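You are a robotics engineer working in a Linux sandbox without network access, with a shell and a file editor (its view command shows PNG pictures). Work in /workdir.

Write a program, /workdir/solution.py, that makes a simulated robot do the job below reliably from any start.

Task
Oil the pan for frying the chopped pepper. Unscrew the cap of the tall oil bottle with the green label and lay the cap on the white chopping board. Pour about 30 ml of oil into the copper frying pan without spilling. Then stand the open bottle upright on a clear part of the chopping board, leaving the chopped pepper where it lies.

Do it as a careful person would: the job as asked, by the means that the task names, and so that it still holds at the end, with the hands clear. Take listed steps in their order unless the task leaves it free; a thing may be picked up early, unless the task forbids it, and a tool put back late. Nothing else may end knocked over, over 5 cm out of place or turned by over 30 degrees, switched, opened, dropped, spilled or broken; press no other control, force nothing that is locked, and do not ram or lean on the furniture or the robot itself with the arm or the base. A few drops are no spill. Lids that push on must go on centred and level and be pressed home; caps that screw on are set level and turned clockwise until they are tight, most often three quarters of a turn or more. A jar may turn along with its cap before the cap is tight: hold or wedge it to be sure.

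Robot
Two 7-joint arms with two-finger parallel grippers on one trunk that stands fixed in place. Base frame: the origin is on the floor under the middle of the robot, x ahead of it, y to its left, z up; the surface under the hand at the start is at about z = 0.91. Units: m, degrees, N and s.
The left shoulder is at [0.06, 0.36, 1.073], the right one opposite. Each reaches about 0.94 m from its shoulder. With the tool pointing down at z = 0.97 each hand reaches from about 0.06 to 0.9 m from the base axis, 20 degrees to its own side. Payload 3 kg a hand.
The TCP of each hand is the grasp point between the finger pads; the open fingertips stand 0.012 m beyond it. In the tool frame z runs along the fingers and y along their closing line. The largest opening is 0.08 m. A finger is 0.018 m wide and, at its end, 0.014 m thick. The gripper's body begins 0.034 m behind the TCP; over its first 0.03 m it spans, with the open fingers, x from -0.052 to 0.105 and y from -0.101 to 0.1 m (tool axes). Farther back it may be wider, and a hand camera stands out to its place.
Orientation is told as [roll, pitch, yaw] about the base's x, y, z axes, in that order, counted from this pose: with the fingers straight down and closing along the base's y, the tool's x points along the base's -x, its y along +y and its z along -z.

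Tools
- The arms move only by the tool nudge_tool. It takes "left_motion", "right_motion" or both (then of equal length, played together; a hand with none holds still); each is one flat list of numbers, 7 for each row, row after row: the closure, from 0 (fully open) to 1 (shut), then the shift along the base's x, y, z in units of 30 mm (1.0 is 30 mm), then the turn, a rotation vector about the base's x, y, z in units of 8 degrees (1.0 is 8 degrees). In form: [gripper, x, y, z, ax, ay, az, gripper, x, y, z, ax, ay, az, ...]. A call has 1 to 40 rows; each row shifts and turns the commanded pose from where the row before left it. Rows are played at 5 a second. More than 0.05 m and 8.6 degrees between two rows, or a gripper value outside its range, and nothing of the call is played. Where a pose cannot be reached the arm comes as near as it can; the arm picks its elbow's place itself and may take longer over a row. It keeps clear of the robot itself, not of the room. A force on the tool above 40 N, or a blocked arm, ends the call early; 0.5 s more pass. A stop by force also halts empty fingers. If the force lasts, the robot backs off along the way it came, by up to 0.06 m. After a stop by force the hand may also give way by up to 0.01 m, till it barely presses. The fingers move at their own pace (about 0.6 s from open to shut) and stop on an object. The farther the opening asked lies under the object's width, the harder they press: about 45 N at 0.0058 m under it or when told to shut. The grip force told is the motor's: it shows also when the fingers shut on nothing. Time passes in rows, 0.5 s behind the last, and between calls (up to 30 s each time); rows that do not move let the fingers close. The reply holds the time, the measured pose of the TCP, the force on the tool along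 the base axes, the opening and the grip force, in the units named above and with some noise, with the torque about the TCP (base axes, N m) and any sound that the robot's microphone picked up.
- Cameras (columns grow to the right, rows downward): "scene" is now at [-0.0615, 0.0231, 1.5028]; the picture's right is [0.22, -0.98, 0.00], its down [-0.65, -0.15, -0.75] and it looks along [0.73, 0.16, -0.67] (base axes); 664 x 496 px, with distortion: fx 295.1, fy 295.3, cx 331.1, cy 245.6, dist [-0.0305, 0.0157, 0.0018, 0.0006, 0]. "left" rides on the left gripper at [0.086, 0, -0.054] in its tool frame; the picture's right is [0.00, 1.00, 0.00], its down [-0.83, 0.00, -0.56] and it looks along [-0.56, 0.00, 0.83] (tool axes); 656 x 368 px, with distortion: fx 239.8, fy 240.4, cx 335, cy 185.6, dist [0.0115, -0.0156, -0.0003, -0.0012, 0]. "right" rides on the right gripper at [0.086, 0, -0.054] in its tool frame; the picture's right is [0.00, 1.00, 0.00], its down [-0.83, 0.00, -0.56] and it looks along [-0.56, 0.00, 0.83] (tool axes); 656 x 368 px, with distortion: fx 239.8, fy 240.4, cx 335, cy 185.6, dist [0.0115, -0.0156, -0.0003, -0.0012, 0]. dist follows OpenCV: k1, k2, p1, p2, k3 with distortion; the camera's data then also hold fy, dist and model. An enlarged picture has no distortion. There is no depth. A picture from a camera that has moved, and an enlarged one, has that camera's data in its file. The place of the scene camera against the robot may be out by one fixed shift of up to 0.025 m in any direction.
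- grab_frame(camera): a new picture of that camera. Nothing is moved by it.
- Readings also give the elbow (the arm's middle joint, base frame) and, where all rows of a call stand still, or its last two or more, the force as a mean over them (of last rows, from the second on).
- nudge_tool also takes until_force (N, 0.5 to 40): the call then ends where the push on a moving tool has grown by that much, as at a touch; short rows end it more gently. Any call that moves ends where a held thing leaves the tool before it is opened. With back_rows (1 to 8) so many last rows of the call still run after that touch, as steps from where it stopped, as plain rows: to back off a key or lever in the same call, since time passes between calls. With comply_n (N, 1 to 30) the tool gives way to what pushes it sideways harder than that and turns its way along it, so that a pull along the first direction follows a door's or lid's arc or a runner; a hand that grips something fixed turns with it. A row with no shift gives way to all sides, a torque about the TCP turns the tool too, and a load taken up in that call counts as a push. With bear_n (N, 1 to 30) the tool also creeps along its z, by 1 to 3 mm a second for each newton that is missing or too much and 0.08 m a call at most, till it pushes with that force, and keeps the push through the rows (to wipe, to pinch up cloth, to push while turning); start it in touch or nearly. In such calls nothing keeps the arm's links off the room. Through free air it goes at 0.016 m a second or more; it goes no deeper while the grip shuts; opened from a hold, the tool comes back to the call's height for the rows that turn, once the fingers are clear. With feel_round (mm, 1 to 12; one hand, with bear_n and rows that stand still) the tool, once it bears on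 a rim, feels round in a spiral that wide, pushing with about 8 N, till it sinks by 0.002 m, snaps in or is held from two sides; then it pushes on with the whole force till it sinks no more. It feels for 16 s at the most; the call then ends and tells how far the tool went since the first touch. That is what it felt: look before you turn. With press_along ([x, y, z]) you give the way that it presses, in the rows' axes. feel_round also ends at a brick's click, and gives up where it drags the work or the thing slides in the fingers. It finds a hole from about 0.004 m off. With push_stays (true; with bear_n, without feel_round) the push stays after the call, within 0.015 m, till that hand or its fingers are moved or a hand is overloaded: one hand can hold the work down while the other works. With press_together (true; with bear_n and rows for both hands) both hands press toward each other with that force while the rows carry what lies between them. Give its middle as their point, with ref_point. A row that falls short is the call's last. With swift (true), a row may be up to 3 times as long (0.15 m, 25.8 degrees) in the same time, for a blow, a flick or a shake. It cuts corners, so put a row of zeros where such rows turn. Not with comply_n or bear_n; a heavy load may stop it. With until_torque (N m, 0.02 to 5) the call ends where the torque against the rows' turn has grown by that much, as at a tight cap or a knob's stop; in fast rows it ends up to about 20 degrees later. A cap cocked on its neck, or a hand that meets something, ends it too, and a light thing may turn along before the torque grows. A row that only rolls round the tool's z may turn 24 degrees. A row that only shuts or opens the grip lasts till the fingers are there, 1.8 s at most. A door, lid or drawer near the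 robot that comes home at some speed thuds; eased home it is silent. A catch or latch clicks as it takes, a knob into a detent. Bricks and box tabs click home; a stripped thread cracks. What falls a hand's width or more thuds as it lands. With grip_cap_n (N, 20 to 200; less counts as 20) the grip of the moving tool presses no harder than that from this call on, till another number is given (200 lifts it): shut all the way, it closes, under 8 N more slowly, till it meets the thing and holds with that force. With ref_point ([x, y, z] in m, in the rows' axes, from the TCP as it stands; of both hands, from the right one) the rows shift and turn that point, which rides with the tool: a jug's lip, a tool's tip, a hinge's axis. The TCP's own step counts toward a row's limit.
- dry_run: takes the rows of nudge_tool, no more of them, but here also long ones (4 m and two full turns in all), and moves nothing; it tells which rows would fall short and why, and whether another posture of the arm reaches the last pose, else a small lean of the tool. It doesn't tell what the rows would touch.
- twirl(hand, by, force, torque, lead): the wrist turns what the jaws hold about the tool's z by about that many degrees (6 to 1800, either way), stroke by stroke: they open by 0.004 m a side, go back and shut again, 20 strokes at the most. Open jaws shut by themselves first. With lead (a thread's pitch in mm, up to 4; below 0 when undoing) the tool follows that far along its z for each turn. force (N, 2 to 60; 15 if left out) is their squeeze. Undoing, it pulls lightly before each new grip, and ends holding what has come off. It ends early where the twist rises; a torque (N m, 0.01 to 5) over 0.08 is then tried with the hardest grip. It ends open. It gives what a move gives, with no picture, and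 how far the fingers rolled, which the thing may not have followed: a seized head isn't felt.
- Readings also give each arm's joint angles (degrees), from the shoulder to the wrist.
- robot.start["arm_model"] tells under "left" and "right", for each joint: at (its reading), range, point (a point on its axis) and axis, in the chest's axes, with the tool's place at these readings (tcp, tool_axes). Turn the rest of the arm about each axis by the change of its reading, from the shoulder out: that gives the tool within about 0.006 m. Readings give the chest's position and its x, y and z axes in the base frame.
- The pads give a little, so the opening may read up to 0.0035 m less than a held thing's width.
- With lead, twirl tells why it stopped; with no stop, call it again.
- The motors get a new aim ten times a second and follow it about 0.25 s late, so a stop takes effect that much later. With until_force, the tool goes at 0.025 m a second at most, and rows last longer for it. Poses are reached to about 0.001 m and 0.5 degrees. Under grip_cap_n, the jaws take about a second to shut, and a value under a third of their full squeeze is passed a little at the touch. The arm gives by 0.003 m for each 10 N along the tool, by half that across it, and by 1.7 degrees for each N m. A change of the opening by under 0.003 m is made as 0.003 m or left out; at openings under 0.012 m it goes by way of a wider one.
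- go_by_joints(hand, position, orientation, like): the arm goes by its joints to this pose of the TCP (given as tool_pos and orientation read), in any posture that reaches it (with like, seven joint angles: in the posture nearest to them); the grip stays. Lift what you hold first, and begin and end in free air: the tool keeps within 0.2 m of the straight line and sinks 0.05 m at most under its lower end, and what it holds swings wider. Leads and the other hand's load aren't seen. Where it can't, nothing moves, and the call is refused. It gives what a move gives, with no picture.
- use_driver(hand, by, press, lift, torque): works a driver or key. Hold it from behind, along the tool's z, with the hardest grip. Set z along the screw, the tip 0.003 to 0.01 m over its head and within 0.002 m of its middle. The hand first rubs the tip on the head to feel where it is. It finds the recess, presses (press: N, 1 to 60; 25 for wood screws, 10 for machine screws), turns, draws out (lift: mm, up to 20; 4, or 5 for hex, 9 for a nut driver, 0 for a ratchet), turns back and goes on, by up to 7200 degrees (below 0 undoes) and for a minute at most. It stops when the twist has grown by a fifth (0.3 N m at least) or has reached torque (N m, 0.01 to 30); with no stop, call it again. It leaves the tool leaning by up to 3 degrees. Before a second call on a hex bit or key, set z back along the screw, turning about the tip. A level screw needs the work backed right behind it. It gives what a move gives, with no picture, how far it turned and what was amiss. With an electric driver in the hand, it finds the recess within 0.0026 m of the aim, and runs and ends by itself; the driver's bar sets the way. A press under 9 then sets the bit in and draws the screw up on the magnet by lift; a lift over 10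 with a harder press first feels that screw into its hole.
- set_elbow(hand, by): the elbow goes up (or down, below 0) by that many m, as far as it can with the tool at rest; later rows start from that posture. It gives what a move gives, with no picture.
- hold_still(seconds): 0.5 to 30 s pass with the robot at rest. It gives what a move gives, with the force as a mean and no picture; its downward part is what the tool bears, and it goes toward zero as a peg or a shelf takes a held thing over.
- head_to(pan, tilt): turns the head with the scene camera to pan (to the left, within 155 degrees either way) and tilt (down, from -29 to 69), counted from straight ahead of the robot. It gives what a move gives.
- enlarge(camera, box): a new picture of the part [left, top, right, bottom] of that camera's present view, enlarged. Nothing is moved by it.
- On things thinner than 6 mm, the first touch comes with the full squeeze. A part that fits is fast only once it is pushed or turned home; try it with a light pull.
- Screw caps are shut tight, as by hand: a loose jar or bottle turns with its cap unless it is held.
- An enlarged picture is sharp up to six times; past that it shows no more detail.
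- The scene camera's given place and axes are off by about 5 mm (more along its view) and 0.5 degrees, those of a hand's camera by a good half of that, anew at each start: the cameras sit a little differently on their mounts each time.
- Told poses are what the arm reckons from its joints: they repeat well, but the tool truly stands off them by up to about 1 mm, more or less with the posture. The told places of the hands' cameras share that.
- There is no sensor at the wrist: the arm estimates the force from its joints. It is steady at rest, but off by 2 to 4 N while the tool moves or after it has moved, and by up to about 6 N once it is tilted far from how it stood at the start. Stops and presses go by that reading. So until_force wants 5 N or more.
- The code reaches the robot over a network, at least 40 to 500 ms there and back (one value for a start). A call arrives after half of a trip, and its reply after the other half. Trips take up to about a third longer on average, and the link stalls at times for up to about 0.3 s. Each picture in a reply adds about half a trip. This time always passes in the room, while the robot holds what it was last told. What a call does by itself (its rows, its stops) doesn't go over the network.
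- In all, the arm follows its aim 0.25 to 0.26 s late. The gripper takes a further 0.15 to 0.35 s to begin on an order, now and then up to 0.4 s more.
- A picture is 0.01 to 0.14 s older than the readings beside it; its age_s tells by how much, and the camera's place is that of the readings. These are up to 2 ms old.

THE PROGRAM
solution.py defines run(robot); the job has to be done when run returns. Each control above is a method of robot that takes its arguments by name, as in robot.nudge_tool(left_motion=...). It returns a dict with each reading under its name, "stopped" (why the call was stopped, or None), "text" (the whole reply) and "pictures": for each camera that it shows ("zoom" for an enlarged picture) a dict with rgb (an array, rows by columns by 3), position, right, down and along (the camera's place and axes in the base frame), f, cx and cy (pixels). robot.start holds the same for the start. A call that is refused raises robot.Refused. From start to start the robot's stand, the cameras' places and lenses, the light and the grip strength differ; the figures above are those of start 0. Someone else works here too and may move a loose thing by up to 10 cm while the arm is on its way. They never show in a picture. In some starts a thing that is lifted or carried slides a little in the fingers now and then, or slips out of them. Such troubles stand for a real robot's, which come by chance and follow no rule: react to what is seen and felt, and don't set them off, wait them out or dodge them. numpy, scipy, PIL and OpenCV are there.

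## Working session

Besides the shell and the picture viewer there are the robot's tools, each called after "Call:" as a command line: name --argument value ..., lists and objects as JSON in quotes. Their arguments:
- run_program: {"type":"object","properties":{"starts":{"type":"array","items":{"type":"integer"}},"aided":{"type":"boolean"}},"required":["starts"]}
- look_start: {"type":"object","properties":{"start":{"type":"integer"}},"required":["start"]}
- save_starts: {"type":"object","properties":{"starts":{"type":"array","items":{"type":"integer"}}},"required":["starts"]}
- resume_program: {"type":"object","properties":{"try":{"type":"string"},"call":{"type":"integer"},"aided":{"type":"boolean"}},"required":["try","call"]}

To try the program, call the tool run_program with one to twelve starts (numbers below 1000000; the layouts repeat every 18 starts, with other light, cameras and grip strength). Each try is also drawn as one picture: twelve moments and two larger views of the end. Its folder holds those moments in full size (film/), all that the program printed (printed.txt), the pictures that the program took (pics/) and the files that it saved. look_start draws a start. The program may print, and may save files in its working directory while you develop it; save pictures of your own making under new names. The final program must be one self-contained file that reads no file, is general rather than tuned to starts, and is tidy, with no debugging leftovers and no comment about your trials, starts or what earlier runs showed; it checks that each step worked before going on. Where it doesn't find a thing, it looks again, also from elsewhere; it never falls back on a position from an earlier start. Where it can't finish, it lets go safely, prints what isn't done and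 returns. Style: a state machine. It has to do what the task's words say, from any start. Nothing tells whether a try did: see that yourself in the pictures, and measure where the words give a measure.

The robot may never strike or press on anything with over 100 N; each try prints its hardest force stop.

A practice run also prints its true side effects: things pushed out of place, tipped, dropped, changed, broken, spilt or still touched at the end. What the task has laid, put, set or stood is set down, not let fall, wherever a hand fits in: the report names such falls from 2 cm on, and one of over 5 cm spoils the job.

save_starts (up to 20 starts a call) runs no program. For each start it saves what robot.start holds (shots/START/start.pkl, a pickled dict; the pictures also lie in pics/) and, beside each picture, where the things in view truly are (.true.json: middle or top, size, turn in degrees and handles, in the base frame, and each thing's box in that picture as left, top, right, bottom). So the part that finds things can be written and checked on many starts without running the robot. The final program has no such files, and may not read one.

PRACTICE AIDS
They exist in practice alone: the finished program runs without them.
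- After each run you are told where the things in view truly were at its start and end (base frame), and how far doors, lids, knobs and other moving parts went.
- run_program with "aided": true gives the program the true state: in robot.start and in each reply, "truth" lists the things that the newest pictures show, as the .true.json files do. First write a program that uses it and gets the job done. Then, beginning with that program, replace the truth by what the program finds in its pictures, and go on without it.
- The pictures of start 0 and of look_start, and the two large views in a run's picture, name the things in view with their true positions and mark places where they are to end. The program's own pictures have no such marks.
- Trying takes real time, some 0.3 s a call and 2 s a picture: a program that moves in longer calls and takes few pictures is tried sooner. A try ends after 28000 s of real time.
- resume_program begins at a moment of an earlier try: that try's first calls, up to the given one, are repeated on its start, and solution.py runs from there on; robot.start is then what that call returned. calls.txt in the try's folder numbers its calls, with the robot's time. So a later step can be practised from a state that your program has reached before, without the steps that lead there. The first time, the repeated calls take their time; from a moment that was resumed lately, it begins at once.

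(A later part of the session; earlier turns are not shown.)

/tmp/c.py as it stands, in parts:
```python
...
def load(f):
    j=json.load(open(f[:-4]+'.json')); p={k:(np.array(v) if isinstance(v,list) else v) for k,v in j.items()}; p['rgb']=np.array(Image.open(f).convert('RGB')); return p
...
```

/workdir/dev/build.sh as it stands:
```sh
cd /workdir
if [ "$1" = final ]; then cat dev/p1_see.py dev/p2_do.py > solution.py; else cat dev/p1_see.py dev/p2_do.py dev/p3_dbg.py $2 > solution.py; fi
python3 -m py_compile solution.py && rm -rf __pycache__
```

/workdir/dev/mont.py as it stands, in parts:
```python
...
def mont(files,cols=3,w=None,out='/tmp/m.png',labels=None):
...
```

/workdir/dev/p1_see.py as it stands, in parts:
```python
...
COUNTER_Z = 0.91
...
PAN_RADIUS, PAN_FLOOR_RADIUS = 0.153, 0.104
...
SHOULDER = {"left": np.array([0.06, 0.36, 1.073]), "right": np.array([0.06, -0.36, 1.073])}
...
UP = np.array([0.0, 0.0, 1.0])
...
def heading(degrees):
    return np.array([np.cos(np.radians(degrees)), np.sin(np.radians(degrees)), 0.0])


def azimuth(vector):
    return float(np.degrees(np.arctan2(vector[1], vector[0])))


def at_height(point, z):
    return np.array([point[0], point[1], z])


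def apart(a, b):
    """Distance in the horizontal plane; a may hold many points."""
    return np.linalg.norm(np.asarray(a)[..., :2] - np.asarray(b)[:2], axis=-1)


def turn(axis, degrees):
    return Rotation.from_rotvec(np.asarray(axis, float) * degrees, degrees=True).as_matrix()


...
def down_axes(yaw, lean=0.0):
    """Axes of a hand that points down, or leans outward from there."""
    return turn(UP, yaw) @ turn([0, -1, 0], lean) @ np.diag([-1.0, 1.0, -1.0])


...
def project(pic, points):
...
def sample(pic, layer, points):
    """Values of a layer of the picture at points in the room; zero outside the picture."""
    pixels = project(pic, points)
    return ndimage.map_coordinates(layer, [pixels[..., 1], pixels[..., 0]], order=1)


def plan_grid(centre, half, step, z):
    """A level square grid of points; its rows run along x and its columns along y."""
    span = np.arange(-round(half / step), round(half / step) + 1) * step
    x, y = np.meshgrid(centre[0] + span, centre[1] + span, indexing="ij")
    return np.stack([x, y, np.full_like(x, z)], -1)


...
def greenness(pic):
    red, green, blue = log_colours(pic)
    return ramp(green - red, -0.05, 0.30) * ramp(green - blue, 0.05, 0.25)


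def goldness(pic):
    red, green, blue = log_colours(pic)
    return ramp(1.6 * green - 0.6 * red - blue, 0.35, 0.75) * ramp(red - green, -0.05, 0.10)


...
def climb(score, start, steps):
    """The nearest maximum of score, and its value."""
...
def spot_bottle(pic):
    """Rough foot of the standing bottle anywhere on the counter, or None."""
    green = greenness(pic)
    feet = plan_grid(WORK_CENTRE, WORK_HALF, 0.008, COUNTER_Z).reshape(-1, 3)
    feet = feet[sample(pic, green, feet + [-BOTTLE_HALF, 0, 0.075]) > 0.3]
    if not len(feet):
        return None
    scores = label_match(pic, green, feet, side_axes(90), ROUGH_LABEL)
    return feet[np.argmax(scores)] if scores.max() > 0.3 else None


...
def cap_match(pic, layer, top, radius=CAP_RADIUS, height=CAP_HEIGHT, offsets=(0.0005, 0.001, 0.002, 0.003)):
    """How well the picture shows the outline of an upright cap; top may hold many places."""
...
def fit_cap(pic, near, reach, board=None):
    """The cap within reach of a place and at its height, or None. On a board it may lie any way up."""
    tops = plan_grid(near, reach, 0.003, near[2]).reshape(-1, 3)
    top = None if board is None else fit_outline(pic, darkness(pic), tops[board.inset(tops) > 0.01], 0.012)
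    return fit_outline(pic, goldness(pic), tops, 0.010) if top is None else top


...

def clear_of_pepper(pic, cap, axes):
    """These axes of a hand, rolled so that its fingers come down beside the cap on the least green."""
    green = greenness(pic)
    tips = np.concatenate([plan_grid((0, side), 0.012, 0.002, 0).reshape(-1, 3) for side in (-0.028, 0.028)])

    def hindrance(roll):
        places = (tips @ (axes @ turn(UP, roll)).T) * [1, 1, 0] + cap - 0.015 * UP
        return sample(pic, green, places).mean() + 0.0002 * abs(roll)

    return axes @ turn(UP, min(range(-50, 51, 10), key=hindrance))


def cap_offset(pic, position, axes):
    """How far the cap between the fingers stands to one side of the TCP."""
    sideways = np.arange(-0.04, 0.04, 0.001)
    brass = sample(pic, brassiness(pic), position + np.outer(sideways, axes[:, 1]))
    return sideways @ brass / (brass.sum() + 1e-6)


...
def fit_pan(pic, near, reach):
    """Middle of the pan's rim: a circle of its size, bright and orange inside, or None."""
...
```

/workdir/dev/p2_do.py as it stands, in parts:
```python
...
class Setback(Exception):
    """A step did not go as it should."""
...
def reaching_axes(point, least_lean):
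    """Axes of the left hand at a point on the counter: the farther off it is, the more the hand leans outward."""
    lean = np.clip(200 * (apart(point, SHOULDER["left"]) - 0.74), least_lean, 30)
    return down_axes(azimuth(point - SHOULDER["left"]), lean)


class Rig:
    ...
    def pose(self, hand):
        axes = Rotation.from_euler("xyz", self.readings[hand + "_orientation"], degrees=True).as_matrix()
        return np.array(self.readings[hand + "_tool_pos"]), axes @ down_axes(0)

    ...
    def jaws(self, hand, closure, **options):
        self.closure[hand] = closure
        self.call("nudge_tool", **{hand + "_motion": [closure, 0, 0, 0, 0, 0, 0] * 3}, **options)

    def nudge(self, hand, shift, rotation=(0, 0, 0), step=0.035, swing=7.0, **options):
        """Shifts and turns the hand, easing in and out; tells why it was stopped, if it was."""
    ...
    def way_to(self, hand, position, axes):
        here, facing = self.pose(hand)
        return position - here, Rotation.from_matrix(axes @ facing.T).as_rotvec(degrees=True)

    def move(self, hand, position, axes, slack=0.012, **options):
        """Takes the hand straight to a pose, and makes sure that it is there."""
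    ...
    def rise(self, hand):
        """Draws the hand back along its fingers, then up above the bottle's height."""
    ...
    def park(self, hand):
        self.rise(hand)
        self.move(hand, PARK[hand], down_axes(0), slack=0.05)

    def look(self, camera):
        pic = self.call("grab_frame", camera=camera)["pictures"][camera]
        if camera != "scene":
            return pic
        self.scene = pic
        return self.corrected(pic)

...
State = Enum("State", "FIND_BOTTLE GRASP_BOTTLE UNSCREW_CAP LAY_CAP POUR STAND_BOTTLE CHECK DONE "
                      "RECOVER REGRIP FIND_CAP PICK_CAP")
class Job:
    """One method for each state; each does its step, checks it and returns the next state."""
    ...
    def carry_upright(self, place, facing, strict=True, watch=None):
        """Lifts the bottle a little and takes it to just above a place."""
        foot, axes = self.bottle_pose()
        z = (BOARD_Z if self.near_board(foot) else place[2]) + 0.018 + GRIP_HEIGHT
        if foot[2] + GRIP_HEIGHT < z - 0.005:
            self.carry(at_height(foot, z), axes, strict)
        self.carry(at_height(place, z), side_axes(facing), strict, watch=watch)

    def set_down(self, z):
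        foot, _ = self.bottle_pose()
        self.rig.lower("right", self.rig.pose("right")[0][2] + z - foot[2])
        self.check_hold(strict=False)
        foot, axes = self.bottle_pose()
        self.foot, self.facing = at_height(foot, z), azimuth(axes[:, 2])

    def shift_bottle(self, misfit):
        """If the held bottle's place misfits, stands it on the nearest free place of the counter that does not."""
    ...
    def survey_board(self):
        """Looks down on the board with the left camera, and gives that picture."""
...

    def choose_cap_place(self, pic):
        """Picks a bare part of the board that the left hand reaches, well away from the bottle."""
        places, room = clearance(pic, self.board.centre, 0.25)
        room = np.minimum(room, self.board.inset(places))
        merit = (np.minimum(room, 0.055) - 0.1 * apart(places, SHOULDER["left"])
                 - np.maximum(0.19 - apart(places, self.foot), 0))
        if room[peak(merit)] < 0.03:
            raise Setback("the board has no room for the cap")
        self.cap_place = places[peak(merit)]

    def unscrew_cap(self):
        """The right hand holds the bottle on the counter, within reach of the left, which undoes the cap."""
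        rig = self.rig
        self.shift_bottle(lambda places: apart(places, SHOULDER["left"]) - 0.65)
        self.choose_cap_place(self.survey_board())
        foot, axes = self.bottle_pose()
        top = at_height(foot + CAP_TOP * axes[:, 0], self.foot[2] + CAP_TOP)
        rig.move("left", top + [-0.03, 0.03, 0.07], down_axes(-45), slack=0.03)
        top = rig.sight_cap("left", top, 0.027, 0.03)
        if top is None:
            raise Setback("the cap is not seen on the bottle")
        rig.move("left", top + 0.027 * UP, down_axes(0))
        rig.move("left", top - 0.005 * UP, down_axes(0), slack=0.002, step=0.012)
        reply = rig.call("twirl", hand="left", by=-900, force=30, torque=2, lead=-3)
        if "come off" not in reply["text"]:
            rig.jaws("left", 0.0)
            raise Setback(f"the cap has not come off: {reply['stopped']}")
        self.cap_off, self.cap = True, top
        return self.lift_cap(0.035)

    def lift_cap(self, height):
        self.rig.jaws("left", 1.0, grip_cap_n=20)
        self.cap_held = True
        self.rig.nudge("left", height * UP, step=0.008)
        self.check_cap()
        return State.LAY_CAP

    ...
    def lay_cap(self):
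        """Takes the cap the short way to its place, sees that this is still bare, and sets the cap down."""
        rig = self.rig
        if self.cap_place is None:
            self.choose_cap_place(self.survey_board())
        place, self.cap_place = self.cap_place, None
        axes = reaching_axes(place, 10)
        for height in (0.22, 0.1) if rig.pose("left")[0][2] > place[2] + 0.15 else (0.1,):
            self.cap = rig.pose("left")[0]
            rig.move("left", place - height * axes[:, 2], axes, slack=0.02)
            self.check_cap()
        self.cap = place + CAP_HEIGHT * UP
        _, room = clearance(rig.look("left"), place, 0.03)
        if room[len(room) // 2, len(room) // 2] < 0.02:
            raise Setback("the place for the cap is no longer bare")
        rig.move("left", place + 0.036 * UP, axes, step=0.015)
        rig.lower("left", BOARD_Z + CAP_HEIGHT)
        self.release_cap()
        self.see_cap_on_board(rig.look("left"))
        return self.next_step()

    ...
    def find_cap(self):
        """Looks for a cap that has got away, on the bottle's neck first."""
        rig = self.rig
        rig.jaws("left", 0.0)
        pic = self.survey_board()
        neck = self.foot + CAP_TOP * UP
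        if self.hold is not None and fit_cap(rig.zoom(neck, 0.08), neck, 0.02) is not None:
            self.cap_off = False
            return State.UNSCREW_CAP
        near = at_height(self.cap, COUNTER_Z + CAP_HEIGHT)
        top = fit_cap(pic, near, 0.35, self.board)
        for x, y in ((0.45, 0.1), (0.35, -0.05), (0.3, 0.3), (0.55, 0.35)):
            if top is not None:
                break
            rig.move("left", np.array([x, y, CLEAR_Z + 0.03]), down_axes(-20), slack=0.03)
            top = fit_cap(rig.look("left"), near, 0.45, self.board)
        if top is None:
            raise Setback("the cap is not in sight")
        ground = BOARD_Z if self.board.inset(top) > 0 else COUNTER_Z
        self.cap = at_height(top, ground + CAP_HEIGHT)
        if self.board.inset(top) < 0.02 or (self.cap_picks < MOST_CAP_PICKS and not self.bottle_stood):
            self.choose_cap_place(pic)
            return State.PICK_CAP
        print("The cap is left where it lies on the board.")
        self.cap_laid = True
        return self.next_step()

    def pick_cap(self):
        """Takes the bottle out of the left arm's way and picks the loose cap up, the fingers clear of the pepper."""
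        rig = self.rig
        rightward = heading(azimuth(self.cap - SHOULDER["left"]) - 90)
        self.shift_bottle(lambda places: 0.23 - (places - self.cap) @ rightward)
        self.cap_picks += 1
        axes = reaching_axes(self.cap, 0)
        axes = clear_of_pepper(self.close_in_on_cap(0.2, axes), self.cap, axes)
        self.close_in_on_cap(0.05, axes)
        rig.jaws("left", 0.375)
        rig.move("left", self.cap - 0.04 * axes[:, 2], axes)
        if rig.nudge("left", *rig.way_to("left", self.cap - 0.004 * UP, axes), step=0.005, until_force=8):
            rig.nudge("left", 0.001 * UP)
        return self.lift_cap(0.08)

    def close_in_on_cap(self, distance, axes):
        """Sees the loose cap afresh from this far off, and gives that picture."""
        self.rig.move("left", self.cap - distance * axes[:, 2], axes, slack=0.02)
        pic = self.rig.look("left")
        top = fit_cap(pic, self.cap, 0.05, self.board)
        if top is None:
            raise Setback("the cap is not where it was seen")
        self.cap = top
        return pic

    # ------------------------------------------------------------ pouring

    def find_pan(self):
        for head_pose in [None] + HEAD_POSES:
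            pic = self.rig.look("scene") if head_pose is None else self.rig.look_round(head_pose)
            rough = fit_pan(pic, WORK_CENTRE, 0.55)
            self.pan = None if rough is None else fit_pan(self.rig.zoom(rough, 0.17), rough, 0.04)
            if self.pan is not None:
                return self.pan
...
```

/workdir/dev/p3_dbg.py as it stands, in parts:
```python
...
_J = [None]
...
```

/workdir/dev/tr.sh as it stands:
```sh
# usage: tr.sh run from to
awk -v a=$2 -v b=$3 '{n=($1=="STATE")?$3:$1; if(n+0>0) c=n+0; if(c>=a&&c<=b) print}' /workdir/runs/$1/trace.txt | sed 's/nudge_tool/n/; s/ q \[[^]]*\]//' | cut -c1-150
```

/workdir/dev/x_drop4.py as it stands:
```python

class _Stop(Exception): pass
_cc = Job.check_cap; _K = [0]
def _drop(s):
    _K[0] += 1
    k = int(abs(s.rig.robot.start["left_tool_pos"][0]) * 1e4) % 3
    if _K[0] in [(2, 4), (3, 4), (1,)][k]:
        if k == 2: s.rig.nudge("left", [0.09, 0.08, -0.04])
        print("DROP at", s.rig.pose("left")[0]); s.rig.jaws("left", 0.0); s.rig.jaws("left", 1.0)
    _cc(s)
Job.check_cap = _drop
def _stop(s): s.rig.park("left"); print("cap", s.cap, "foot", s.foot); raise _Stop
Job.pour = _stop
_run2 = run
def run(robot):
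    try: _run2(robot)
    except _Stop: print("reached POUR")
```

```bash
cd /workdir; sh dev/tr.sh 054_start10 41 68 | grep -v "fit_hold\|fit_pan" | cut -c1-120; echo; sh dev/tr.sh 054_start3 50 180 | grep "fit_cap -> \[\|STATE pick\|stopped\|SETBACK\|SOUND" | cut -c1-150
```

```text
41 n 92.2 l [0.6138, -0.0207, 1.1997] [-0.8, -0.6, 59.7] F [-0.7, -0.4, -0.8] w 0.0 
SETBACK the cap is not in the left hand
STATE recover 41
42 hold_still 93.8 r [0.5235, -0.1038, 1.0262] [-77.1, 89.8, -165.7] F [1.3, -2.5, 2.4] w 0.0615 
STATE find_cap 43
44 n 95.9 l [0.6139, -0.0207, 1.1996] [-0.8, -0.6, 59.7] F [-0.9, -0.4, -0.8] w 0.08 
45 n 97.8 l [0.6117, -0.0208, 1.2702] [-0.8, -0.5, 59.7] F [0.7, -1.2, -1.2] w 0.08 
46 n 101.6 l [0.6278, 0.1265, 1.2703] [-0.1, -10.0, -25.1] F [-2.6, -1.8, -2.4] w 0.08 
    47 fit_board -> ([0.807 0.007 0.919], 1.813) s0.73
    48 fit_cap -> None s0.13
    48 fit_cap -> None s0.60
49 n 104.4 l [0.4495, 0.0995, 1.2993] [0.1, -0.2, -19.7] F [0.4, 0.5, -0.7] w 0.08 
    50 fit_cap -> [0.379 0.172 0.93 ] s0.53
    50 clearance -> (arr, arr) s0.53
STATE pick_cap 50
53 n 106.1 r [0.5223, -0.1039, 1.0425] [-57.6, 89.8, -146.2] F [2.1, -2.1, -3.8] w 0.0615 
55 n 107.2 r [0.513, -0.1259, 1.0428] [-71.0, 90.0, -159.6] F [1.6, -1.0, -3.5] w 0.0615 
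57 n 108.3 r [0.5034, -0.1472, 1.0427] [-62.8, 89.9, -151.3] F [1.5, -1.6, -3.9] w 0.0615 
59 n 110.2 r [0.4936, -0.1698, 1.0435] [-73.2, 90.0, -162.3] F [1.5, -2.6, -3.7] w 0.0615 
61 n 112.9 r [0.494, -0.1697, 1.0261] [-78.7, 89.9, -167.8] F [1.3, -2.6, -3.7] w 0.0615 stopped in row 10 (right hand):
63 n 115.5 l [0.3789, 0.172, 1.1304] [0.2, 0.1, -30.5] F [-0.2, -0.2, -0.5] w 0.08 
    64 fit_cap -> [0.381 0.171 0.93 ] s0.57
65 n 117.8 l [0.3803, 0.1718, 0.9791] [-0.2, 0.0, -30.5] F [-0.1, -0.6, -0.3] w 0.08 
    66 fit_cap -> None s0.42
SETBACK the cap is not where it was seen
STATE recover 66
67 hold_still 119.4 r [0.4932, -0.1699, 1.0261] [-71.8, 90.0, -161.0] F [1.2, -2.3, -3.7] w 0.0615 
STATE find_cap 68

SETBACK the cap is not in the left hand
SETBACK the cap is not in sight
    77 fit_cap -> [0.428 0.101 0.93 ] s0.69
STATE pick_cap 77
88 n 149.9 r [0.4727, -0.2178, 1.0256] [-36.3, 89.4, -124.6] F [2.4, -2.4, -1.1] w 0.0614 stopped in row 11 (right hand): the force on the tool change
SETBACK the cap is not where it was seen
SETBACK the cap is not in sight
    119 fit_cap -> [0.429 0.1   0.93 ] s0.72
STATE pick_cap 119
SETBACK the cap is not where it was seen
    135 fit_cap -> [0.427 0.101 0.93 ] s0.72
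STATE pick_cap 135
SETBACK the cap is not where it was seen
    151 fit_cap -> [0.428 0.101 0.93 ] s0.71
STATE pick_cap 151
SETBACK the cap is not where it was seen
    167 fit_cap -> [0.427 0.101 0.93 ] s0.74
STATE pick_cap 167
    169 fit_cap -> [0.428 0.101 0.93 ] s0.52
    171 fit_cap -> [0.429 0.101 0.93 ] s0.80
174 n 267.1 l [0.4292, 0.1022, 0.9654] [0.2, 0.0, -34.7] F [-0.3, 1.2, 1.0] w 0.049 stopped in row 5 (left hand): the force on the tool changed by as 
SETBACK the cap is not in the left hand
```

```bash
cd /workdir; cat > /tmp/sh.py <<'E'
import sys,pickle,numpy as np,cv2,importlib.util
sys.dont_write_bytecode=True
sys.path.insert(0,'/workdir/dev'); from mont import mont
sp=importlib.util.spec_from_file_location('s','/workdir/dev/p1_see.py'); S=importlib.util.module_from_spec(sp); sp.loader.exec_module(S)
def log(r): return pickle.load(open(f'/workdir/runs/{r}/log.pkl','rb'))
def crop(pic,p,rad=0.07,n=300):
    c=S.project(pic,np.array(p)); h=pic['f']*rad/((p-pic['position'])@pic['along'])
    M=np.array([[n/2/h,0,n/2-c[0]*n/2/h],[0,n/2/h,n/2-c[1]*n/2/h]])
    return cv2.warpAffine(pic['rgb'],M,(n,n),flags=cv2.INTER_CUBIC)
E
python3 - <<'E'
exec(open('/tmp/sh.py').read())
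ims=[];labs=[]
for r,p,calls in (('054_start10',[0.38,0.171,0.925],(50,64,66)),('054_start3',[0.428,0.101,0.925],(77,90,169,171))):
    for e in log(r):
        if e[2]=='fit_cap' and e[0] in calls: ims.append(crop(e[3][0],np.array(p))); labs.append(f'{r} {e[0]}')
mont(ims,4,None,labels=labs)
E
```

```text
(no output)
```

View /tmp/m.png

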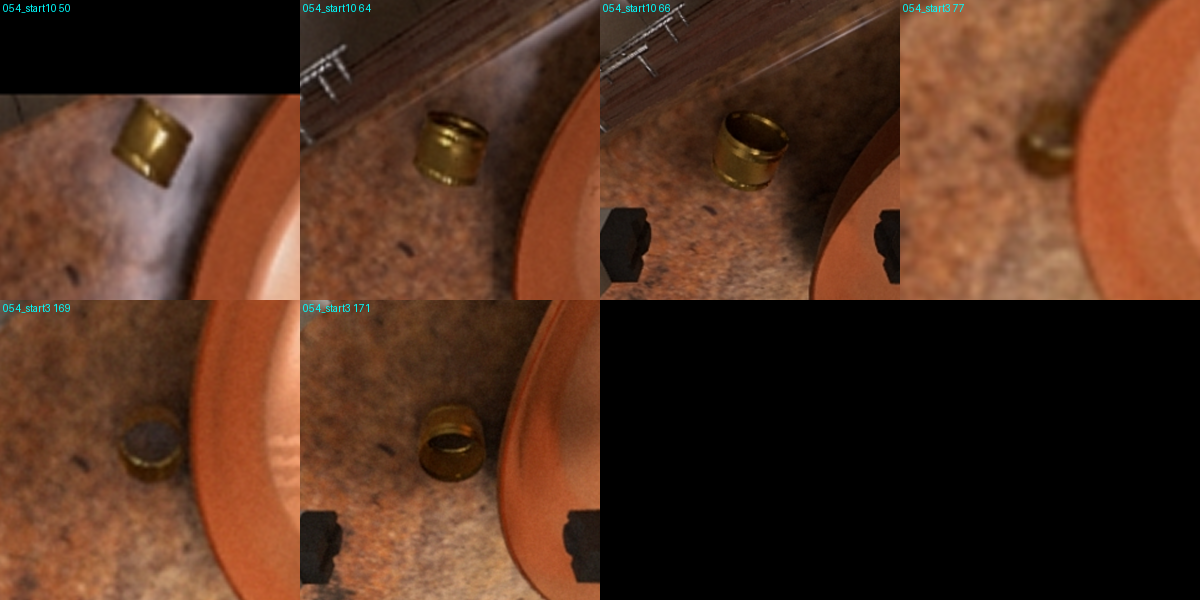

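```bash
cd /workdir; python3 - <<'E'
exec(open('/tmp/sh.py').read())
from collections import namedtuple
def fo(pic, layer, tops):
    tops = tops[S.sample(pic, layer, tops) > 0.2]
    if not len(tops): return None
    rough = tops[np.argmax(S.cap_match(pic, layer, tops, offsets=(0.003, 0.006, 0.01)))]
    best, score = S.climb(lambda q: S.cap_match(pic, layer, S.at_height(q, rough[2]), q[2], q[3]), np.r_[rough[:2], S.CAP_RADIUS, S.CAP_HEIGHT], [0.002, 0.002, -0.001, 0.002])
    return np.round(best,3), round(score,2)
for r,p in (('054_start10',[0.38,0.171,0.93]),('054_start3',[0.428,0.101,0.93])):
    k=0
    for e in log(r):
        if e[2]=='fit_cap' and e[1] in('find_cap','pick_cap') and e[3][2]!=0.02 and e[0]<175:
            pic=e[3][0]; px=S.project(pic,np.array(p))
            if not(0<px[0]<656 and 0<px[1]<368): continue
            k+=1
            if k>13: break
            tops=S.plan_grid(p,0.05,0.003,p[2]).reshape(-1,3)
            print(r,e[0],e[1],e[3][2],'z',round(pic['position'][2],2),'found' if e[4] is not None else 'none ',fo(pic,S.goldness(pic),tops))
E
```

```text
054_start10 50 find_cap 0.45 z 1.35 found (array([0.379, 0.172, 0.013, 0.019]), np.float64(0.53))
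054_start10 64 pick_cap 0.05 z 1.18 found (array([0.38 , 0.171, 0.016, 0.008]), np.float64(0.58))
054_start10 66 pick_cap 0.05 z 1.03 none  (array([0.38 , 0.17 , 0.013, 0.02 ]), np.float64(0.42))
054_start10 76 find_cap 0.45 z 1.35 found (array([ 0.378,  0.171,  0.014, -0.014]), np.float64(0.54))
054_start10 78 pick_cap 0.05 z 1.18 found (array([0.38 , 0.171, 0.016, 0.008]), np.float64(0.56))
054_start10 80 pick_cap 0.05 z 1.03 none  (array([0.38 , 0.17 , 0.014, 0.02 ]), np.float64(0.43))
054_start10 90 find_cap 0.45 z 1.35 found (array([ 0.378,  0.17 ,  0.014, -0.01 ]), np.float64(0.53))
054_start10 92 pick_cap 0.05 z 1.18 found (array([0.381, 0.17 , 0.015, 0.016]), np.float64(0.53))
054_start10 94 pick_cap 0.05 z 1.03 none  (array([0.38 , 0.17 , 0.013, 0.02 ]), np.float64(0.44))
054_start10 104 find_cap 0.45 z 1.35 found (array([0.379, 0.171, 0.013, 0.018]), np.float64(0.52))
054_start10 106 pick_cap 0.05 z 1.18 found (array([0.38 , 0.171, 0.016, 0.008]), np.float64(0.55))
054_start10 108 pick_cap 0.05 z 1.03 none  (array([0.378, 0.172, 0.015, 0.012]), np.float64(0.47))
054_start10 118 find_cap 0.45 z 1.35 found (array([0.38 , 0.181, 0.005, 0.301]), np.float64(0.79))
054_start3 59 find_cap 0.45 z 1.35 none  None
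054_start3 61 find_cap 0.45 z 1.35 none  (array([0.441, 0.117, 0.01 , 0.016]), np.float64(0.35))
054_start3 63 find_cap 0.45 z 1.35 none  (array([0.428, 0.1  , 0.009, 0.03 ]), np.float64(0.69))
054_start3 65 find_cap 0.45 z 1.35 none  (array([0.426, 0.098, 0.011, 0.014]), np.float64(0.43))
054_start3 73 find_cap 0.45 z 1.35 none  None
054_start3 75 find_cap 0.45 z 1.35 none  (array([0.444, 0.119, 0.013, 0.018]), np.float64(0.28))
054_start3 77 find_cap 0.45 z 1.35 found (array([0.428, 0.101, 0.011, 0.026]), np.float64(0.69))
054_start3 91 pick_cap 0.05 z 1.18 none  (array([0.438, 0.1  , 0.012, 0.018]), np.float64(0.16))
054_start3 101 find_cap 0.45 z 1.35 none  None
054_start3 103 find_cap 0.45 z 1.35 none  (array([ 0.43 ,  0.107,  0.012, -0.018]), np.float64(0.57))
054_start3 105 find_cap 0.45 z 1.35 none  (array([0.429, 0.1  , 0.009, 0.031]), np.float64(0.72))
054_start3 107 find_cap 0.45 z 1.35 none  (array([0.426, 0.098, 0.011, 0.016]), np.float64(0.41))
054_start3 115 find_cap 0.45 z 1.35 none  None
```

```bash
cd /workdir; python3 - <<'E'
exec(open('/tmp/sh.py').read())
import glob
for f in sorted(glob.glob('/workdir/runs/05[04]_*/log.pkl')):
    L=[e for e in pickle.load(open(f,'rb')) if e[2]=='fit_cap' and e[1]=='pick_cap']
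    out=[]
    for a,b in zip(L,L[1:]):
        if b[0]-a[0]==2 and a[4] is not None and b[4] is not None: out.append(round(1000*float(S.apart(a[4],b[4])),1))
    print(f.split('/')[-2],out,end='; ')
E
```

```text
050_start0 [1.5]; 050_start10 [1.1]; 050_start2 [1.5]; 050_start4 [2.5]; 050_start5 [2.0]; 050_start7 [1.5]; 054_start0 [2.4, 2.9]; 054_start10 []; 054_start12 [0.7, 0.3]; 054_start2 [1.1]; 054_start3 [0.6]; 054_start4 [2.6, 1.3]; 054_start5 [2.0, 2.8]; 054_start7 [0.4, 0.4]; 
```

```bash
cd /workdir; cp dev/p2_do.py /tmp/p2_before.py; python3 - <<'E'
def edit(p, pairs):
    s=open(p).read()
    for a,b in pairs:
        if isinstance(a,tuple): i=s.index(a[0]); j=s.index(a[1],i); s=s[:i]+b+s[j:]
        else:
            assert s.count(a)==1, a
            s=s.replace(a,b)
    open(p,'w').write(s)
edit('dev/p2_do.py',[
(('    def pick_cap(self):','    # ------------------------------------------------------------ pouring'),'''    def pick_cap(self):
        """Takes the bottle out of the left arm's way, and picks the loose cap up with half-open fingers."""
        rig = self.rig
        rightward = heading(azimuth(self.cap - SHOULDER["left"]) - 90)
        self.shift_bottle(lambda places: 0.23 - (places - self.cap) @ rightward)
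        self.cap_picks += 1
        axes = reaching_axes(self.cap, 0)
        rig.move("left", self.cap - 0.2 * axes[:, 2], axes, slack=0.02)
        pic = rig.look("left")
        top = fit_cap(pic, self.cap, 0.05, self.board)
        if top is None:
            raise Setback("the cap is not where it was seen")
        self.cap, axes = top, clearest_roll(pic, top, axes)
        rig.jaws("left", 0.375)
        rig.move("left", top - 0.07 * axes[:, 2], axes, slack=0.004)
        if rig.nudge("left", *rig.way_to("left", top - 0.004 * UP, axes), step=0.005, until_force=8):
            rig.nudge("left", 0.001 * UP)
        if rig.pose("left")[0][2] > top[2] + 0.004:
            rig.rise("left")
            raise Setback("the fingers do not get down beside the cap")
        return self.lift_cap(0.08)

'''),
('''            self.choose_cap_place(pic)
            return State.PICK_CAP
''','''            return State.PICK_CAP
'''),
('''        place, self.cap_place = self.cap_place, None
''','''        place = self.cap_place
'''),
('''        if room[len(room) // 2, len(room) // 2] < 0.02:
''','''        if room[len(room) // 2, len(room) // 2] < 0.02:
            self.cap_place = None
'''),
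('''    def choose_cap_place(self, pic):
        """Picks a bare part of the board that the left hand reaches, well away from the bottle."""
''','''    def choose_cap_place(self):
        """Picks a bare part of the board that the left hand reaches, well away from the bottle."""
        pic = self.survey_board()
'''),
('''        self.choose_cap_place(self.survey_board())
        foot, axes''','''        self.choose_cap_place()
        foot, axes'''),
('''            self.choose_cap_place(self.survey_board())
''','''            self.choose_cap_place()
'''),
])
edit('dev/p1_see.py',[
(('def clear_of_pepper','def cap_offset'),'''def clearest_roll(pic, cap, axes):
    """These axes of a hand, rolled so that its fingers come down beside the cap clear of pepper and pan."""
    green, pan = greenness(pic), fit_pan(pic, cap, 0.22)
    tips = np.concatenate([plan_grid((0, side), 0.012, 0.002, 0).reshape(-1, 3) for side in (-0.028, 0.028)])

    def hindrance(roll):
        places = (tips @ (axes @ turn(UP, roll)).T) * [1, 1, 0] + cap - 0.015 * UP
        on_pan = 0 if pan is None else np.mean(apart(places, pan) < PAN_RADIUS + 0.003)
        return sample(pic, green, places).mean() + on_pan + 0.0002 * abs(roll)

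    return axes @ turn(UP, min(range(-80, 81, 10), key=hindrance))


''')])
E
python3 - <<'E'
exec(open('/tmp/sh.py').read())
import glob,time
for f in sorted(glob.glob('/workdir/runs/05[04]_*/log.pkl')):
    L=[e for e in pickle.load(open(f,'rb')) if e[2]=='fit_cap' and e[1]=='pick_cap' and e[4] is not None and e[3][0]['position'][2]>1.12]
    for e in L[:1]:
        top=e[4]; pic=e[3][0]; o=top-S.SHOULDER['left']; ax=S.down_axes(S.azimuth(o),np.clip(200*(S.apart(o,(0,0))-0.74),0,30))
        t=time.time(); a2=S.clearest_roll(pic,top,ax); t=time.time()-t
        print(f.split('/')[-2],top.round(3),'pan',S.fit_pan(pic,top,0.22),'roll',round(S.azimuth((ax.T@a2)[:,0])),round(t,2))
E
sh dev/build.sh dev dev/x_drop4.py
```

```text
050_start0 [ 0.577 -0.096  0.93 ] pan None roll 0 0.06
050_start10 [0.604 0.026 0.93 ] pan None roll 0 0.05
050_start2 [ 0.749 -0.151  0.939] pan [ 0.83482101 -0.22671079  0.958     ] roll 0 0.05
050_start4 [ 0.742 -0.102  0.939] pan [ 0.79784552 -0.18174001  0.958     ] roll -10 0.05
050_start5 [ 0.797 -0.065  0.939] pan [ 0.88251434 -0.22722255  0.958     ] roll 10 0.05
050_start7 [0.524 0.01  0.93 ] pan None roll 0 0.05
054_start0 [0.704 0.079 0.939] pan None roll 0 0.05
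054_start10 [0.381 0.171 0.93 ] pan [0.51076285 0.30520054 0.958     ] roll -50 0.04
054_start12 [ 0.575 -0.084  0.93 ] pan None roll 0 0.04
054_start2 [0.565 0.033 0.93 ] pan None roll 0 0.05
054_start3 [0.428 0.101 0.93 ] pan [0.50396334 0.2553365  0.958     ] roll 70 0.04
054_start4 [0.683 0.134 0.939] pan None roll 0 0.05
054_start5 [0.736 0.083 0.939] pan None roll 0 0.04
054_start7 [0.718 0.133 0.939] pan None roll 0 0.05
```

```bash
cd /workdir; python3 - <<'E'
def edit(p, pairs):
    s=open(p).read()
    for a,b in pairs:
        assert s.count(a)==1, a
        s=s.replace(a,b)
    open(p,'w').write(s)
edit('dev/p1_see.py',[('def clearest_roll(pic, cap, axes):','def clearest_roll(pic, cap, axes, pan):'),('    green, pan = greenness(pic), fit_pan(pic, cap, 0.22)\n','    green = greenness(pic)\n')])
edit('dev/p2_do.py',[('clearest_roll(pic, top, axes)','clearest_roll(pic, top, axes, self.pan)')])
edit('dev/x_drop4.py',[('[0.09, 0.08, -0.04])','[0.09, 0.08, -0.04])')])
E
sh dev/build.sh dev dev/x_drop4.py
```

```text
(no output)
```

Call:
run_program --starts '[10,3,7,6,16,19,23]' --aided true

```text
start 10: the program ran to its end; ended at 152 s after 82 calls; force stops 0; side effects: oil is still touched; picture: runs/055_start10/film.png
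truly, at the start (base frame, m): olive oil bottle middle [0.525, -0.1, 1.054], turned -90.0 degrees; frying pan middle [0.505, 0.397, 0.953], turned -90.0 degrees; chopping board top [0.81, -0.02, 0.919], turned -88.0 degrees; lid middle [0.525, -0.1, 1.191], turned -90.0 degrees
truly, at the end (base frame, m): olive oil bottle middle [0.48, -0.199, 1.054], turned -90.0 degrees; frying pan middle [0.505, 0.397, 0.953], turned -90.0 degrees; chopping board top [0.81, -0.02, 0.919], turned -88.0 degrees; top drawer unit drawer middle [0.591, -0.07, 0.785], slid to 0.0 (shut 0.0, open 0.475); jalapeno piece middle [0.765, -0.088, 0.922], turned -91.0 degrees; jalapeno piece middle [0.762, -0.081, 0.923], turned -91.0 degrees; jalapeno piece middle [0.756, -0.068, 0.922], turned -93.0 degrees; jalapeno piece middle [0.761, -0.076, 0.921], turned -91.0 degrees; jalapeno piece middle [0.756, -0.06, 0.922], turned -85.0 degrees; jalapeno piece middle [0.765, -0.063, 0.922], turned -89.0 degrees; jalapeno piece middle [0.782, -0.096, 0.921], turned -98.0 degrees; jalapeno piece middle [0.772, -0.068, 0.921], turned -93.0 degrees; jalapeno piece middle [0.771, -0.061, 0.928], turned -113.0 degrees; jalapeno piece middle [0.774, -0.07, 0.926], turned -82.0 degrees; jalapeno piece middle [0.766, -0.046, 0.928], turned -124.0 degrees; jalapeno piece middle [0.78, -0.078, 0.922], turned -88.0 degrees
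truly, parts that move: top drawer unit drawer slides from 0 (shut) to 475 (open) mm: 0 at the start, 0 to 0 on the way, 0 at the end; second drawer unit drawer slides from 0 (shut) to 475 (open) mm: 0 at the start, 0 to 0 on the way, 0 at the end
DROP at [ 0.616 -0.02   1.201]
SOUND 40 unscrew_cap heard: thud
at call 41 UNSCREW_CAP: the cap is not in the left hand.
cap [0.723 0.134 0.939] foot [ 0.479 -0.199  0.91 ]

reached POUR

start 3: the program ran to its end; ended at 164 s after 91 calls; force stops 0; side effects: oil is still touched; picture: runs/055_start3/film.png
truly, at the start (base frame, m): olive oil bottle middle [0.525, -0.15, 1.054], turned -90.0 degrees; frying pan middle [0.505, 0.347, 0.953], turned -90.0 degrees; chopping board top [0.81, -0.07, 0.919], turned -88.0 degrees; lid middle [0.525, -0.15, 1.191], turned -90.0 degrees
truly, at the end (base frame, m): olive oil bottle middle [0.473, -0.254, 1.054], turned -90.0 degrees; frying pan middle [0.505, 0.347, 0.953], turned -90.0 degrees; chopping board top [0.81, -0.07, 0.919], turned -88.0 degrees; top drawer unit drawer middle [0.591, -0.119, 0.785], slid to 0.0 (shut 0.0, open 0.475); jalapeno piece middle [0.765, -0.138, 0.922], turned -91.0 degrees; jalapeno piece middle [0.762, -0.13, 0.923], turned -91.0 degrees; jalapeno piece middle [0.756, -0.118, 0.922], turned -93.0 degrees; jalapeno piece middle [0.761, -0.126, 0.921], turned -91.0 degrees; jalapeno piece middle [0.756, -0.11, 0.922], turned -85.0 degrees; jalapeno piece middle [0.765, -0.113, 0.922], turned -89.0 degrees; jalapeno piece middle [0.782, -0.145, 0.921], turned -98.0 degrees; jalapeno piece middle [0.772, -0.118, 0.921], turned -93.0 degrees; jalapeno piece middle [0.771, -0.111, 0.928], turned -113.0 degrees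; jalapeno piece middle [0.774, -0.12, 0.926], turned -82.0 degrees; jalapeno piece middle [0.766, -0.096, 0.928], turned -124.0 degrees; jalapeno piece middle [0.78, -0.127, 0.922], turned -88.0 degrees
truly, parts that move: top drawer unit drawer slides from 0 (shut) to 475 (open) mm: 0 at the start, 0 to 0 on the way, 0 at the end; second drawer unit drawer slides from 0 (shut) to 475 (open) mm: 0 at the start, 0 to 0 on the way, 0 at the end
DROP at [ 0.582 -0.045  1.2  ]
SOUND 49 unscrew_cap heard: thud
at call 50 UNSCREW_CAP: the cap is not in the left hand.
cap [0.721 0.077 0.939] foot [ 0.473 -0.254  0.91 ]

reached POUR

start 7: the program ran to its end; ended at 174 s after 85 calls; force stops 0; side effects: oil is still touched; picture: runs/055_start7/film.png
truly, at the start (base frame, m): olive oil bottle middle [0.525, -0.1, 1.054], turned -90.0 degrees; frying pan middle [0.505, 0.397, 0.953], turned -90.0 degrees; chopping board top [0.81, -0.02, 0.919], turned -88.0 degrees; lid middle [0.525, -0.1, 1.191], turned -90.0 degrees
truly, at the end (base frame, m): olive oil bottle middle [0.523, -0.101, 1.054], turned -90.0 degrees; frying pan middle [0.505, 0.397, 0.953], turned -90.0 degrees; chopping board top [0.81, -0.02, 0.919], turned -88.0 degrees; top drawer unit drawer middle [0.591, -0.07, 0.785], slid to 0.0 (shut 0.0, open 0.475); jalapeno piece middle [0.756, -0.068, 0.922], turned -93.0 degrees; jalapeno piece middle [0.756, -0.06, 0.922], turned -85.0 degrees; jalapeno piece middle [0.761, -0.076, 0.921], turned -91.0 degrees; jalapeno piece middle [0.762, -0.081, 0.923], turned -91.0 degrees; jalapeno piece middle [0.765, -0.088, 0.922], turned -91.0 degrees; jalapeno piece middle [0.765, -0.063, 0.922], turned -88.0 degrees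; jalapeno piece middle [0.766, -0.046, 0.928], turned -124.0 degrees; jalapeno piece middle [0.771, -0.062, 0.928], turned -113.0 degrees; jalapeno piece middle [0.767, -0.045, 0.922], turned -90.0 degrees; jalapeno piece middle [0.772, -0.068, 0.921], turned -93.0 degrees; jalapeno piece middle [0.774, -0.07, 0.926], turned -82.0 degrees; jalapeno piece middle [0.772, -0.053, 0.925], turned -78.0 degrees
truly, parts that move: top drawer unit drawer slides from 0 (shut) to 475 (open) mm: 0 at the start, 0 to 0 on the way, 0 at the end
DROP at [0.71  0.131 1.018]
SOUND 39 lay_cap heard: thud
at call 40 LAY_CAP: the cap is not in the left hand.
DROP at [0.713 0.13  1.015]
at call 57 PICK_CAP: the cap is not in the left hand.
cap [0.728 0.124 0.939] foot [ 0.524 -0.1    0.91 ]

reached POUR

start 6: the program ran to its end; ended at 261 s after 161 calls; force stops 0; side effects: oil/cap on the floor; picture: runs/055_start6/film.png
truly, at the start (base frame, m): olive oil bottle middle [0.525, -0.15, 1.054], turned -90.0 degrees; frying pan middle [0.505, 0.347, 0.953], turned -90.0 degrees; chopping board top [0.81, -0.07, 0.919], turned -88.0 degrees; lid middle [0.525, -0.15, 1.191], turned -90.0 degrees
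truly, at the end (base frame, m): olive oil bottle middle [0.5, -0.121, 1.054], turned -89.0 degrees; frying pan middle [0.505, 0.347, 0.953], turned -90.0 degrees; chopping board top [0.81, -0.07, 0.919], turned -88.0 degrees
truly, parts that move: top drawer unit drawer slides from 0 (shut) to 475 (open) mm: 0 at the start, 0 to 0 on the way, 0 at the end; second drawer unit drawer slides from 0 (shut) to 475 (open) mm: 0 at the start, 0 to 0 on the way, 0 at the end
DROP at [ 0.59  -0.042  1.202]
SOUND 51 unscrew_cap heard: thud, thud, thud, thud
SOUND 52 unscrew_cap heard: thud
at call 52 UNSCREW_CAP: the cap is not in the left hand.
at call 67 FIND_CAP: the cap is not in sight.
at call 81 FIND_CAP: the cap is not in sight.
at call 95 FIND_CAP: the cap is not in sight.
at call 109 FIND_CAP: the cap is not in sight.
at call 123 FIND_CAP: the cap is not in sight.
at call 137 FIND_CAP: the cap is not in sight.
at call 151 FIND_CAP: the cap is not in sight.
Not done: laying the cap on the board; pouring 30 ml (about 0 ml are in the pan); standing the bottle on the board.

start 16: the program ran to its end; ended at 208 s after 116 calls; force stops 0; side effects: oil is still touched; picture: runs/055_start16/film.png
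truly, at the start (base frame, m): olive oil bottle middle [0.575, -0.15, 1.054], turned -90.0 degrees; frying pan middle [0.555, 0.347, 0.953], turned -90.0 degrees; chopping board top [0.86, -0.07, 0.919], turned -88.0 degrees; lid middle [0.575, -0.15, 1.191], turned -90.0 degrees
truly, at the end (base frame, m): olive oil bottle middle [0.525, -0.238, 1.054], turned -89.0 degrees; frying pan middle [0.555, 0.347, 0.953], turned -90.0 degrees; chopping board top [0.86, -0.07, 0.919], turned -88.0 degrees; top drawer unit drawer middle [0.641, -0.119, 0.785], slid to 0.0 (shut 0.0, open 0.475); jalapeno piece middle [0.806, -0.118, 0.922], turned -93.0 degrees; jalapeno piece middle [0.812, -0.13, 0.923], turned -91.0 degrees; jalapeno piece middle [0.815, -0.138, 0.922], turned -91.0 degrees; jalapeno piece middle [0.811, -0.126, 0.921], turned -91.0 degrees; jalapeno piece middle [0.806, -0.11, 0.922], turned -85.0 degrees; jalapeno piece middle [0.815, -0.113, 0.922], turned -89.0 degrees; jalapeno piece middle [0.821, -0.111, 0.928], turned -113.0 degrees; jalapeno piece middle [0.822, -0.118, 0.921], turned -93.0 degrees; jalapeno piece middle [0.832, -0.145, 0.921], turned -98.0 degrees; jalapeno piece middle [0.824, -0.12, 0.926], turned -82.0 degrees; jalapeno piece middle [0.816, -0.096, 0.928], turned -124.0 degrees; jalapeno piece middle [0.83, -0.127, 0.922], turned -88.0 degrees
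truly, parts that move: top drawer unit drawer slides from 0 (shut) to 475 (open) mm: 0 at the start, 0 to 0 on the way, 0 at the end
at call 28 UNSCREW_CAP: the bottle is not seen well seated in the fingers.
DROP at [ 0.614 -0.015  1.201]
SOUND 72 unscrew_cap heard: thud
at call 73 UNSCREW_CAP: the cap is not in the left hand.
cap [0.77  0.07  0.939] foot [ 0.526 -0.237  0.91 ]

reached POUR

start 19: the program ran to its end; ended at 332 s after 159 calls; force stops 0; side effects: none; picture: runs/055_start19/film.png
truly, at the start (base frame, m): olive oil bottle middle [0.525, -0.1, 1.054], turned -90.0 degrees; frying pan middle [0.505, 0.397, 0.953], turned -90.0 degrees; chopping board top [0.81, -0.02, 0.919], turned -88.0 degrees; lid middle [0.525, -0.1, 1.191], turned -90.0 degrees
truly, at the end (base frame, m): olive oil bottle middle [0.479, -0.301, 1.054], turned -90.0 degrees; frying pan middle [0.505, 0.397, 0.953], turned -90.0 degrees; chopping board top [0.81, -0.02, 0.919], turned -88.0 degrees; front left burner cap middle [0.5, -0.598, 0.935], turned -90.0 degrees; left range grate middle [0.653, -0.636, 0.934], turned -90.0 degrees; gas range front left knob middle [0.337, -0.503, 0.856], turned to 0.0 degrees (shut 0.0, open 160.0)
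truly, parts that move: top drawer unit drawer slides from 0 (shut) to 475 (open) mm: 0 at the start, 0 to 0 on the way, 0 at the end; second drawer unit drawer slides from 0 (shut) to 475 (open) mm: 0 at the start, 0 to 0 on the way, 0 at the end; gas range front left knob turns from 0 (shut) to 160 (open) degrees: 0 at the start, 0 to 0 on the way, 0 at the end; gas range back left knob turns from 0 (shut) to 160 (open) degrees: 0 at the start, 0 to 0 on the way, 0 at the end; gas range oven dial turns from 0 (shut) to 230 (open) degrees: 0 at the start, 0 to 0 on the way, 0 at the end
DROP at [ 0.612 -0.019  1.2  ]
SOUND 38 unscrew_cap heard: thud
at call 39 UNSCREW_CAP: the cap is not in the left hand.
at call 69 PICK_CAP: the left hand stays 0.077 m and 0 degrees from its aim.
at call 82 PICK_CAP: the left hand stays 0.073 m and 0 degrees from its aim.
at call 95 PICK_CAP: the left hand stays 0.077 m and 0 degrees from its aim.
at call 108 PICK_CAP: the left hand stays 0.076 m and 0 degrees from its aim.
at call 121 PICK_CAP: the left hand stays 0.073 m and 0 degrees from its aim.
at call 134 PICK_CAP: the left hand stays 0.079 m and 0 degrees from its aim.
at call 147 PICK_CAP: the left hand stays 0.073 m and 0 degrees from its aim.
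Not done: laying the cap on the board; pouring 30 ml (about 0 ml are in the pan); standing the bottle on the board.

start 23: the program ran to its end; ended at 164 s after 95 calls; force stops 0; side effects: oil is still touched; picture: runs/055_start23/film.png
truly, at the start (base frame, m): olive oil bottle middle [0.575, -0.15, 1.054], turned -90.0 degrees; frying pan middle [0.555, 0.347, 0.953], turned -90.0 degrees; chopping board top [0.86, -0.07, 0.919], turned -88.0 degrees; lid middle [0.575, -0.15, 1.191], turned -90.0 degrees
truly, at the end (base frame, m): olive oil bottle middle [0.524, -0.235, 1.054], turned -90.0 degrees; frying pan middle [0.555, 0.347, 0.953], turned -90.0 degrees; chopping board top [0.86, -0.07, 0.919], turned -88.0 degrees; top drawer unit drawer middle [0.641, -0.12, 0.785], slid to 0.0 (shut 0.0, open 0.475); jalapeno piece middle [0.806, -0.118, 0.922], turned -93.0 degrees; jalapeno piece middle [0.812, -0.131, 0.923], turned -91.0 degrees; jalapeno piece middle [0.815, -0.138, 0.922], turned -91.0 degrees; jalapeno piece middle [0.811, -0.126, 0.921], turned -91.0 degrees; jalapeno piece middle [0.806, -0.11, 0.922], turned -85.0 degrees; jalapeno piece middle [0.815, -0.113, 0.922], turned -89.0 degrees; jalapeno piece middle [0.822, -0.118, 0.921], turned -93.0 degrees; jalapeno piece middle [0.821, -0.111, 0.928], turned -113.0 degrees; jalapeno piece middle [0.832, -0.146, 0.921], turned -98.0 degrees; jalapeno piece middle [0.824, -0.12, 0.926], turned -82.0 degrees; jalapeno piece middle [0.816, -0.096, 0.928], turned -124.0 degrees; jalapeno piece middle [0.83, -0.128, 0.922], turned -88.0 degrees
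truly, parts that move: top drawer unit drawer slides from 0 (shut) to 475 (open) mm: 0 at the start, 0 to 0 on the way, 0 at the end
DROP at [ 0.614 -0.016  1.2  ]
SOUND 51 unscrew_cap heard: thud
at call 52 UNSCREW_CAP: the cap is not in the left hand.
cap [0.779 0.077 0.939] foot [ 0.523 -0.235  0.91 ]

reached POUR
```

```bash
cd /workdir; cat > dev/x_drop5.py <<'E'

class _Stop(Exception): pass
_lay = Job.lay_cap; _K = [0]
def _lay2(s):
    _K[0] += 1
    if _K[0] > 1: return _lay(s)
    rig = s.rig; _J[0] = s
    k = int(abs(rig.robot.start["left_tool_pos"][0]) * 1e4) % 3
    foot0 = s.foot.copy(); known = s.pan; s.survey_board(); pan = s.find_pan(); s.pan = known
    az = (-115, -80, -35)[k]
    target = at_height(pan + 0.174 * heading(az), 0.945); print("TARGET", k, target, "pan", pan)
    s.carry_upright(foot0 + [0, -0.12, 0], s.facing); s.set_down(COUNTER_Z)
    axes = down_axes((az + 120) % 180 - 120)
    for h in (0.2, 0.0): rig.move("left", target - h * axes[:, 2], axes, slack=0.03)
    rig.jaws("left", 0.3); s.cap = target; rig.rise("left")
    s.carry_upright(foot0, s.facing); s.set_down(COUNTER_Z)
    raise Setback("test")
Job.lay_cap = _lay2
def _stop(s): s.rig.park("left"); print("foot", s.foot, "cap", s.cap); raise _Stop
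Job.pour = _stop
_run2 = run
def run(robot):
    try: _run2(robot)
    except _Stop: print("reached POUR")
E
sh dev/build.sh dev dev/x_drop5.py
```

```text
(no output)
```

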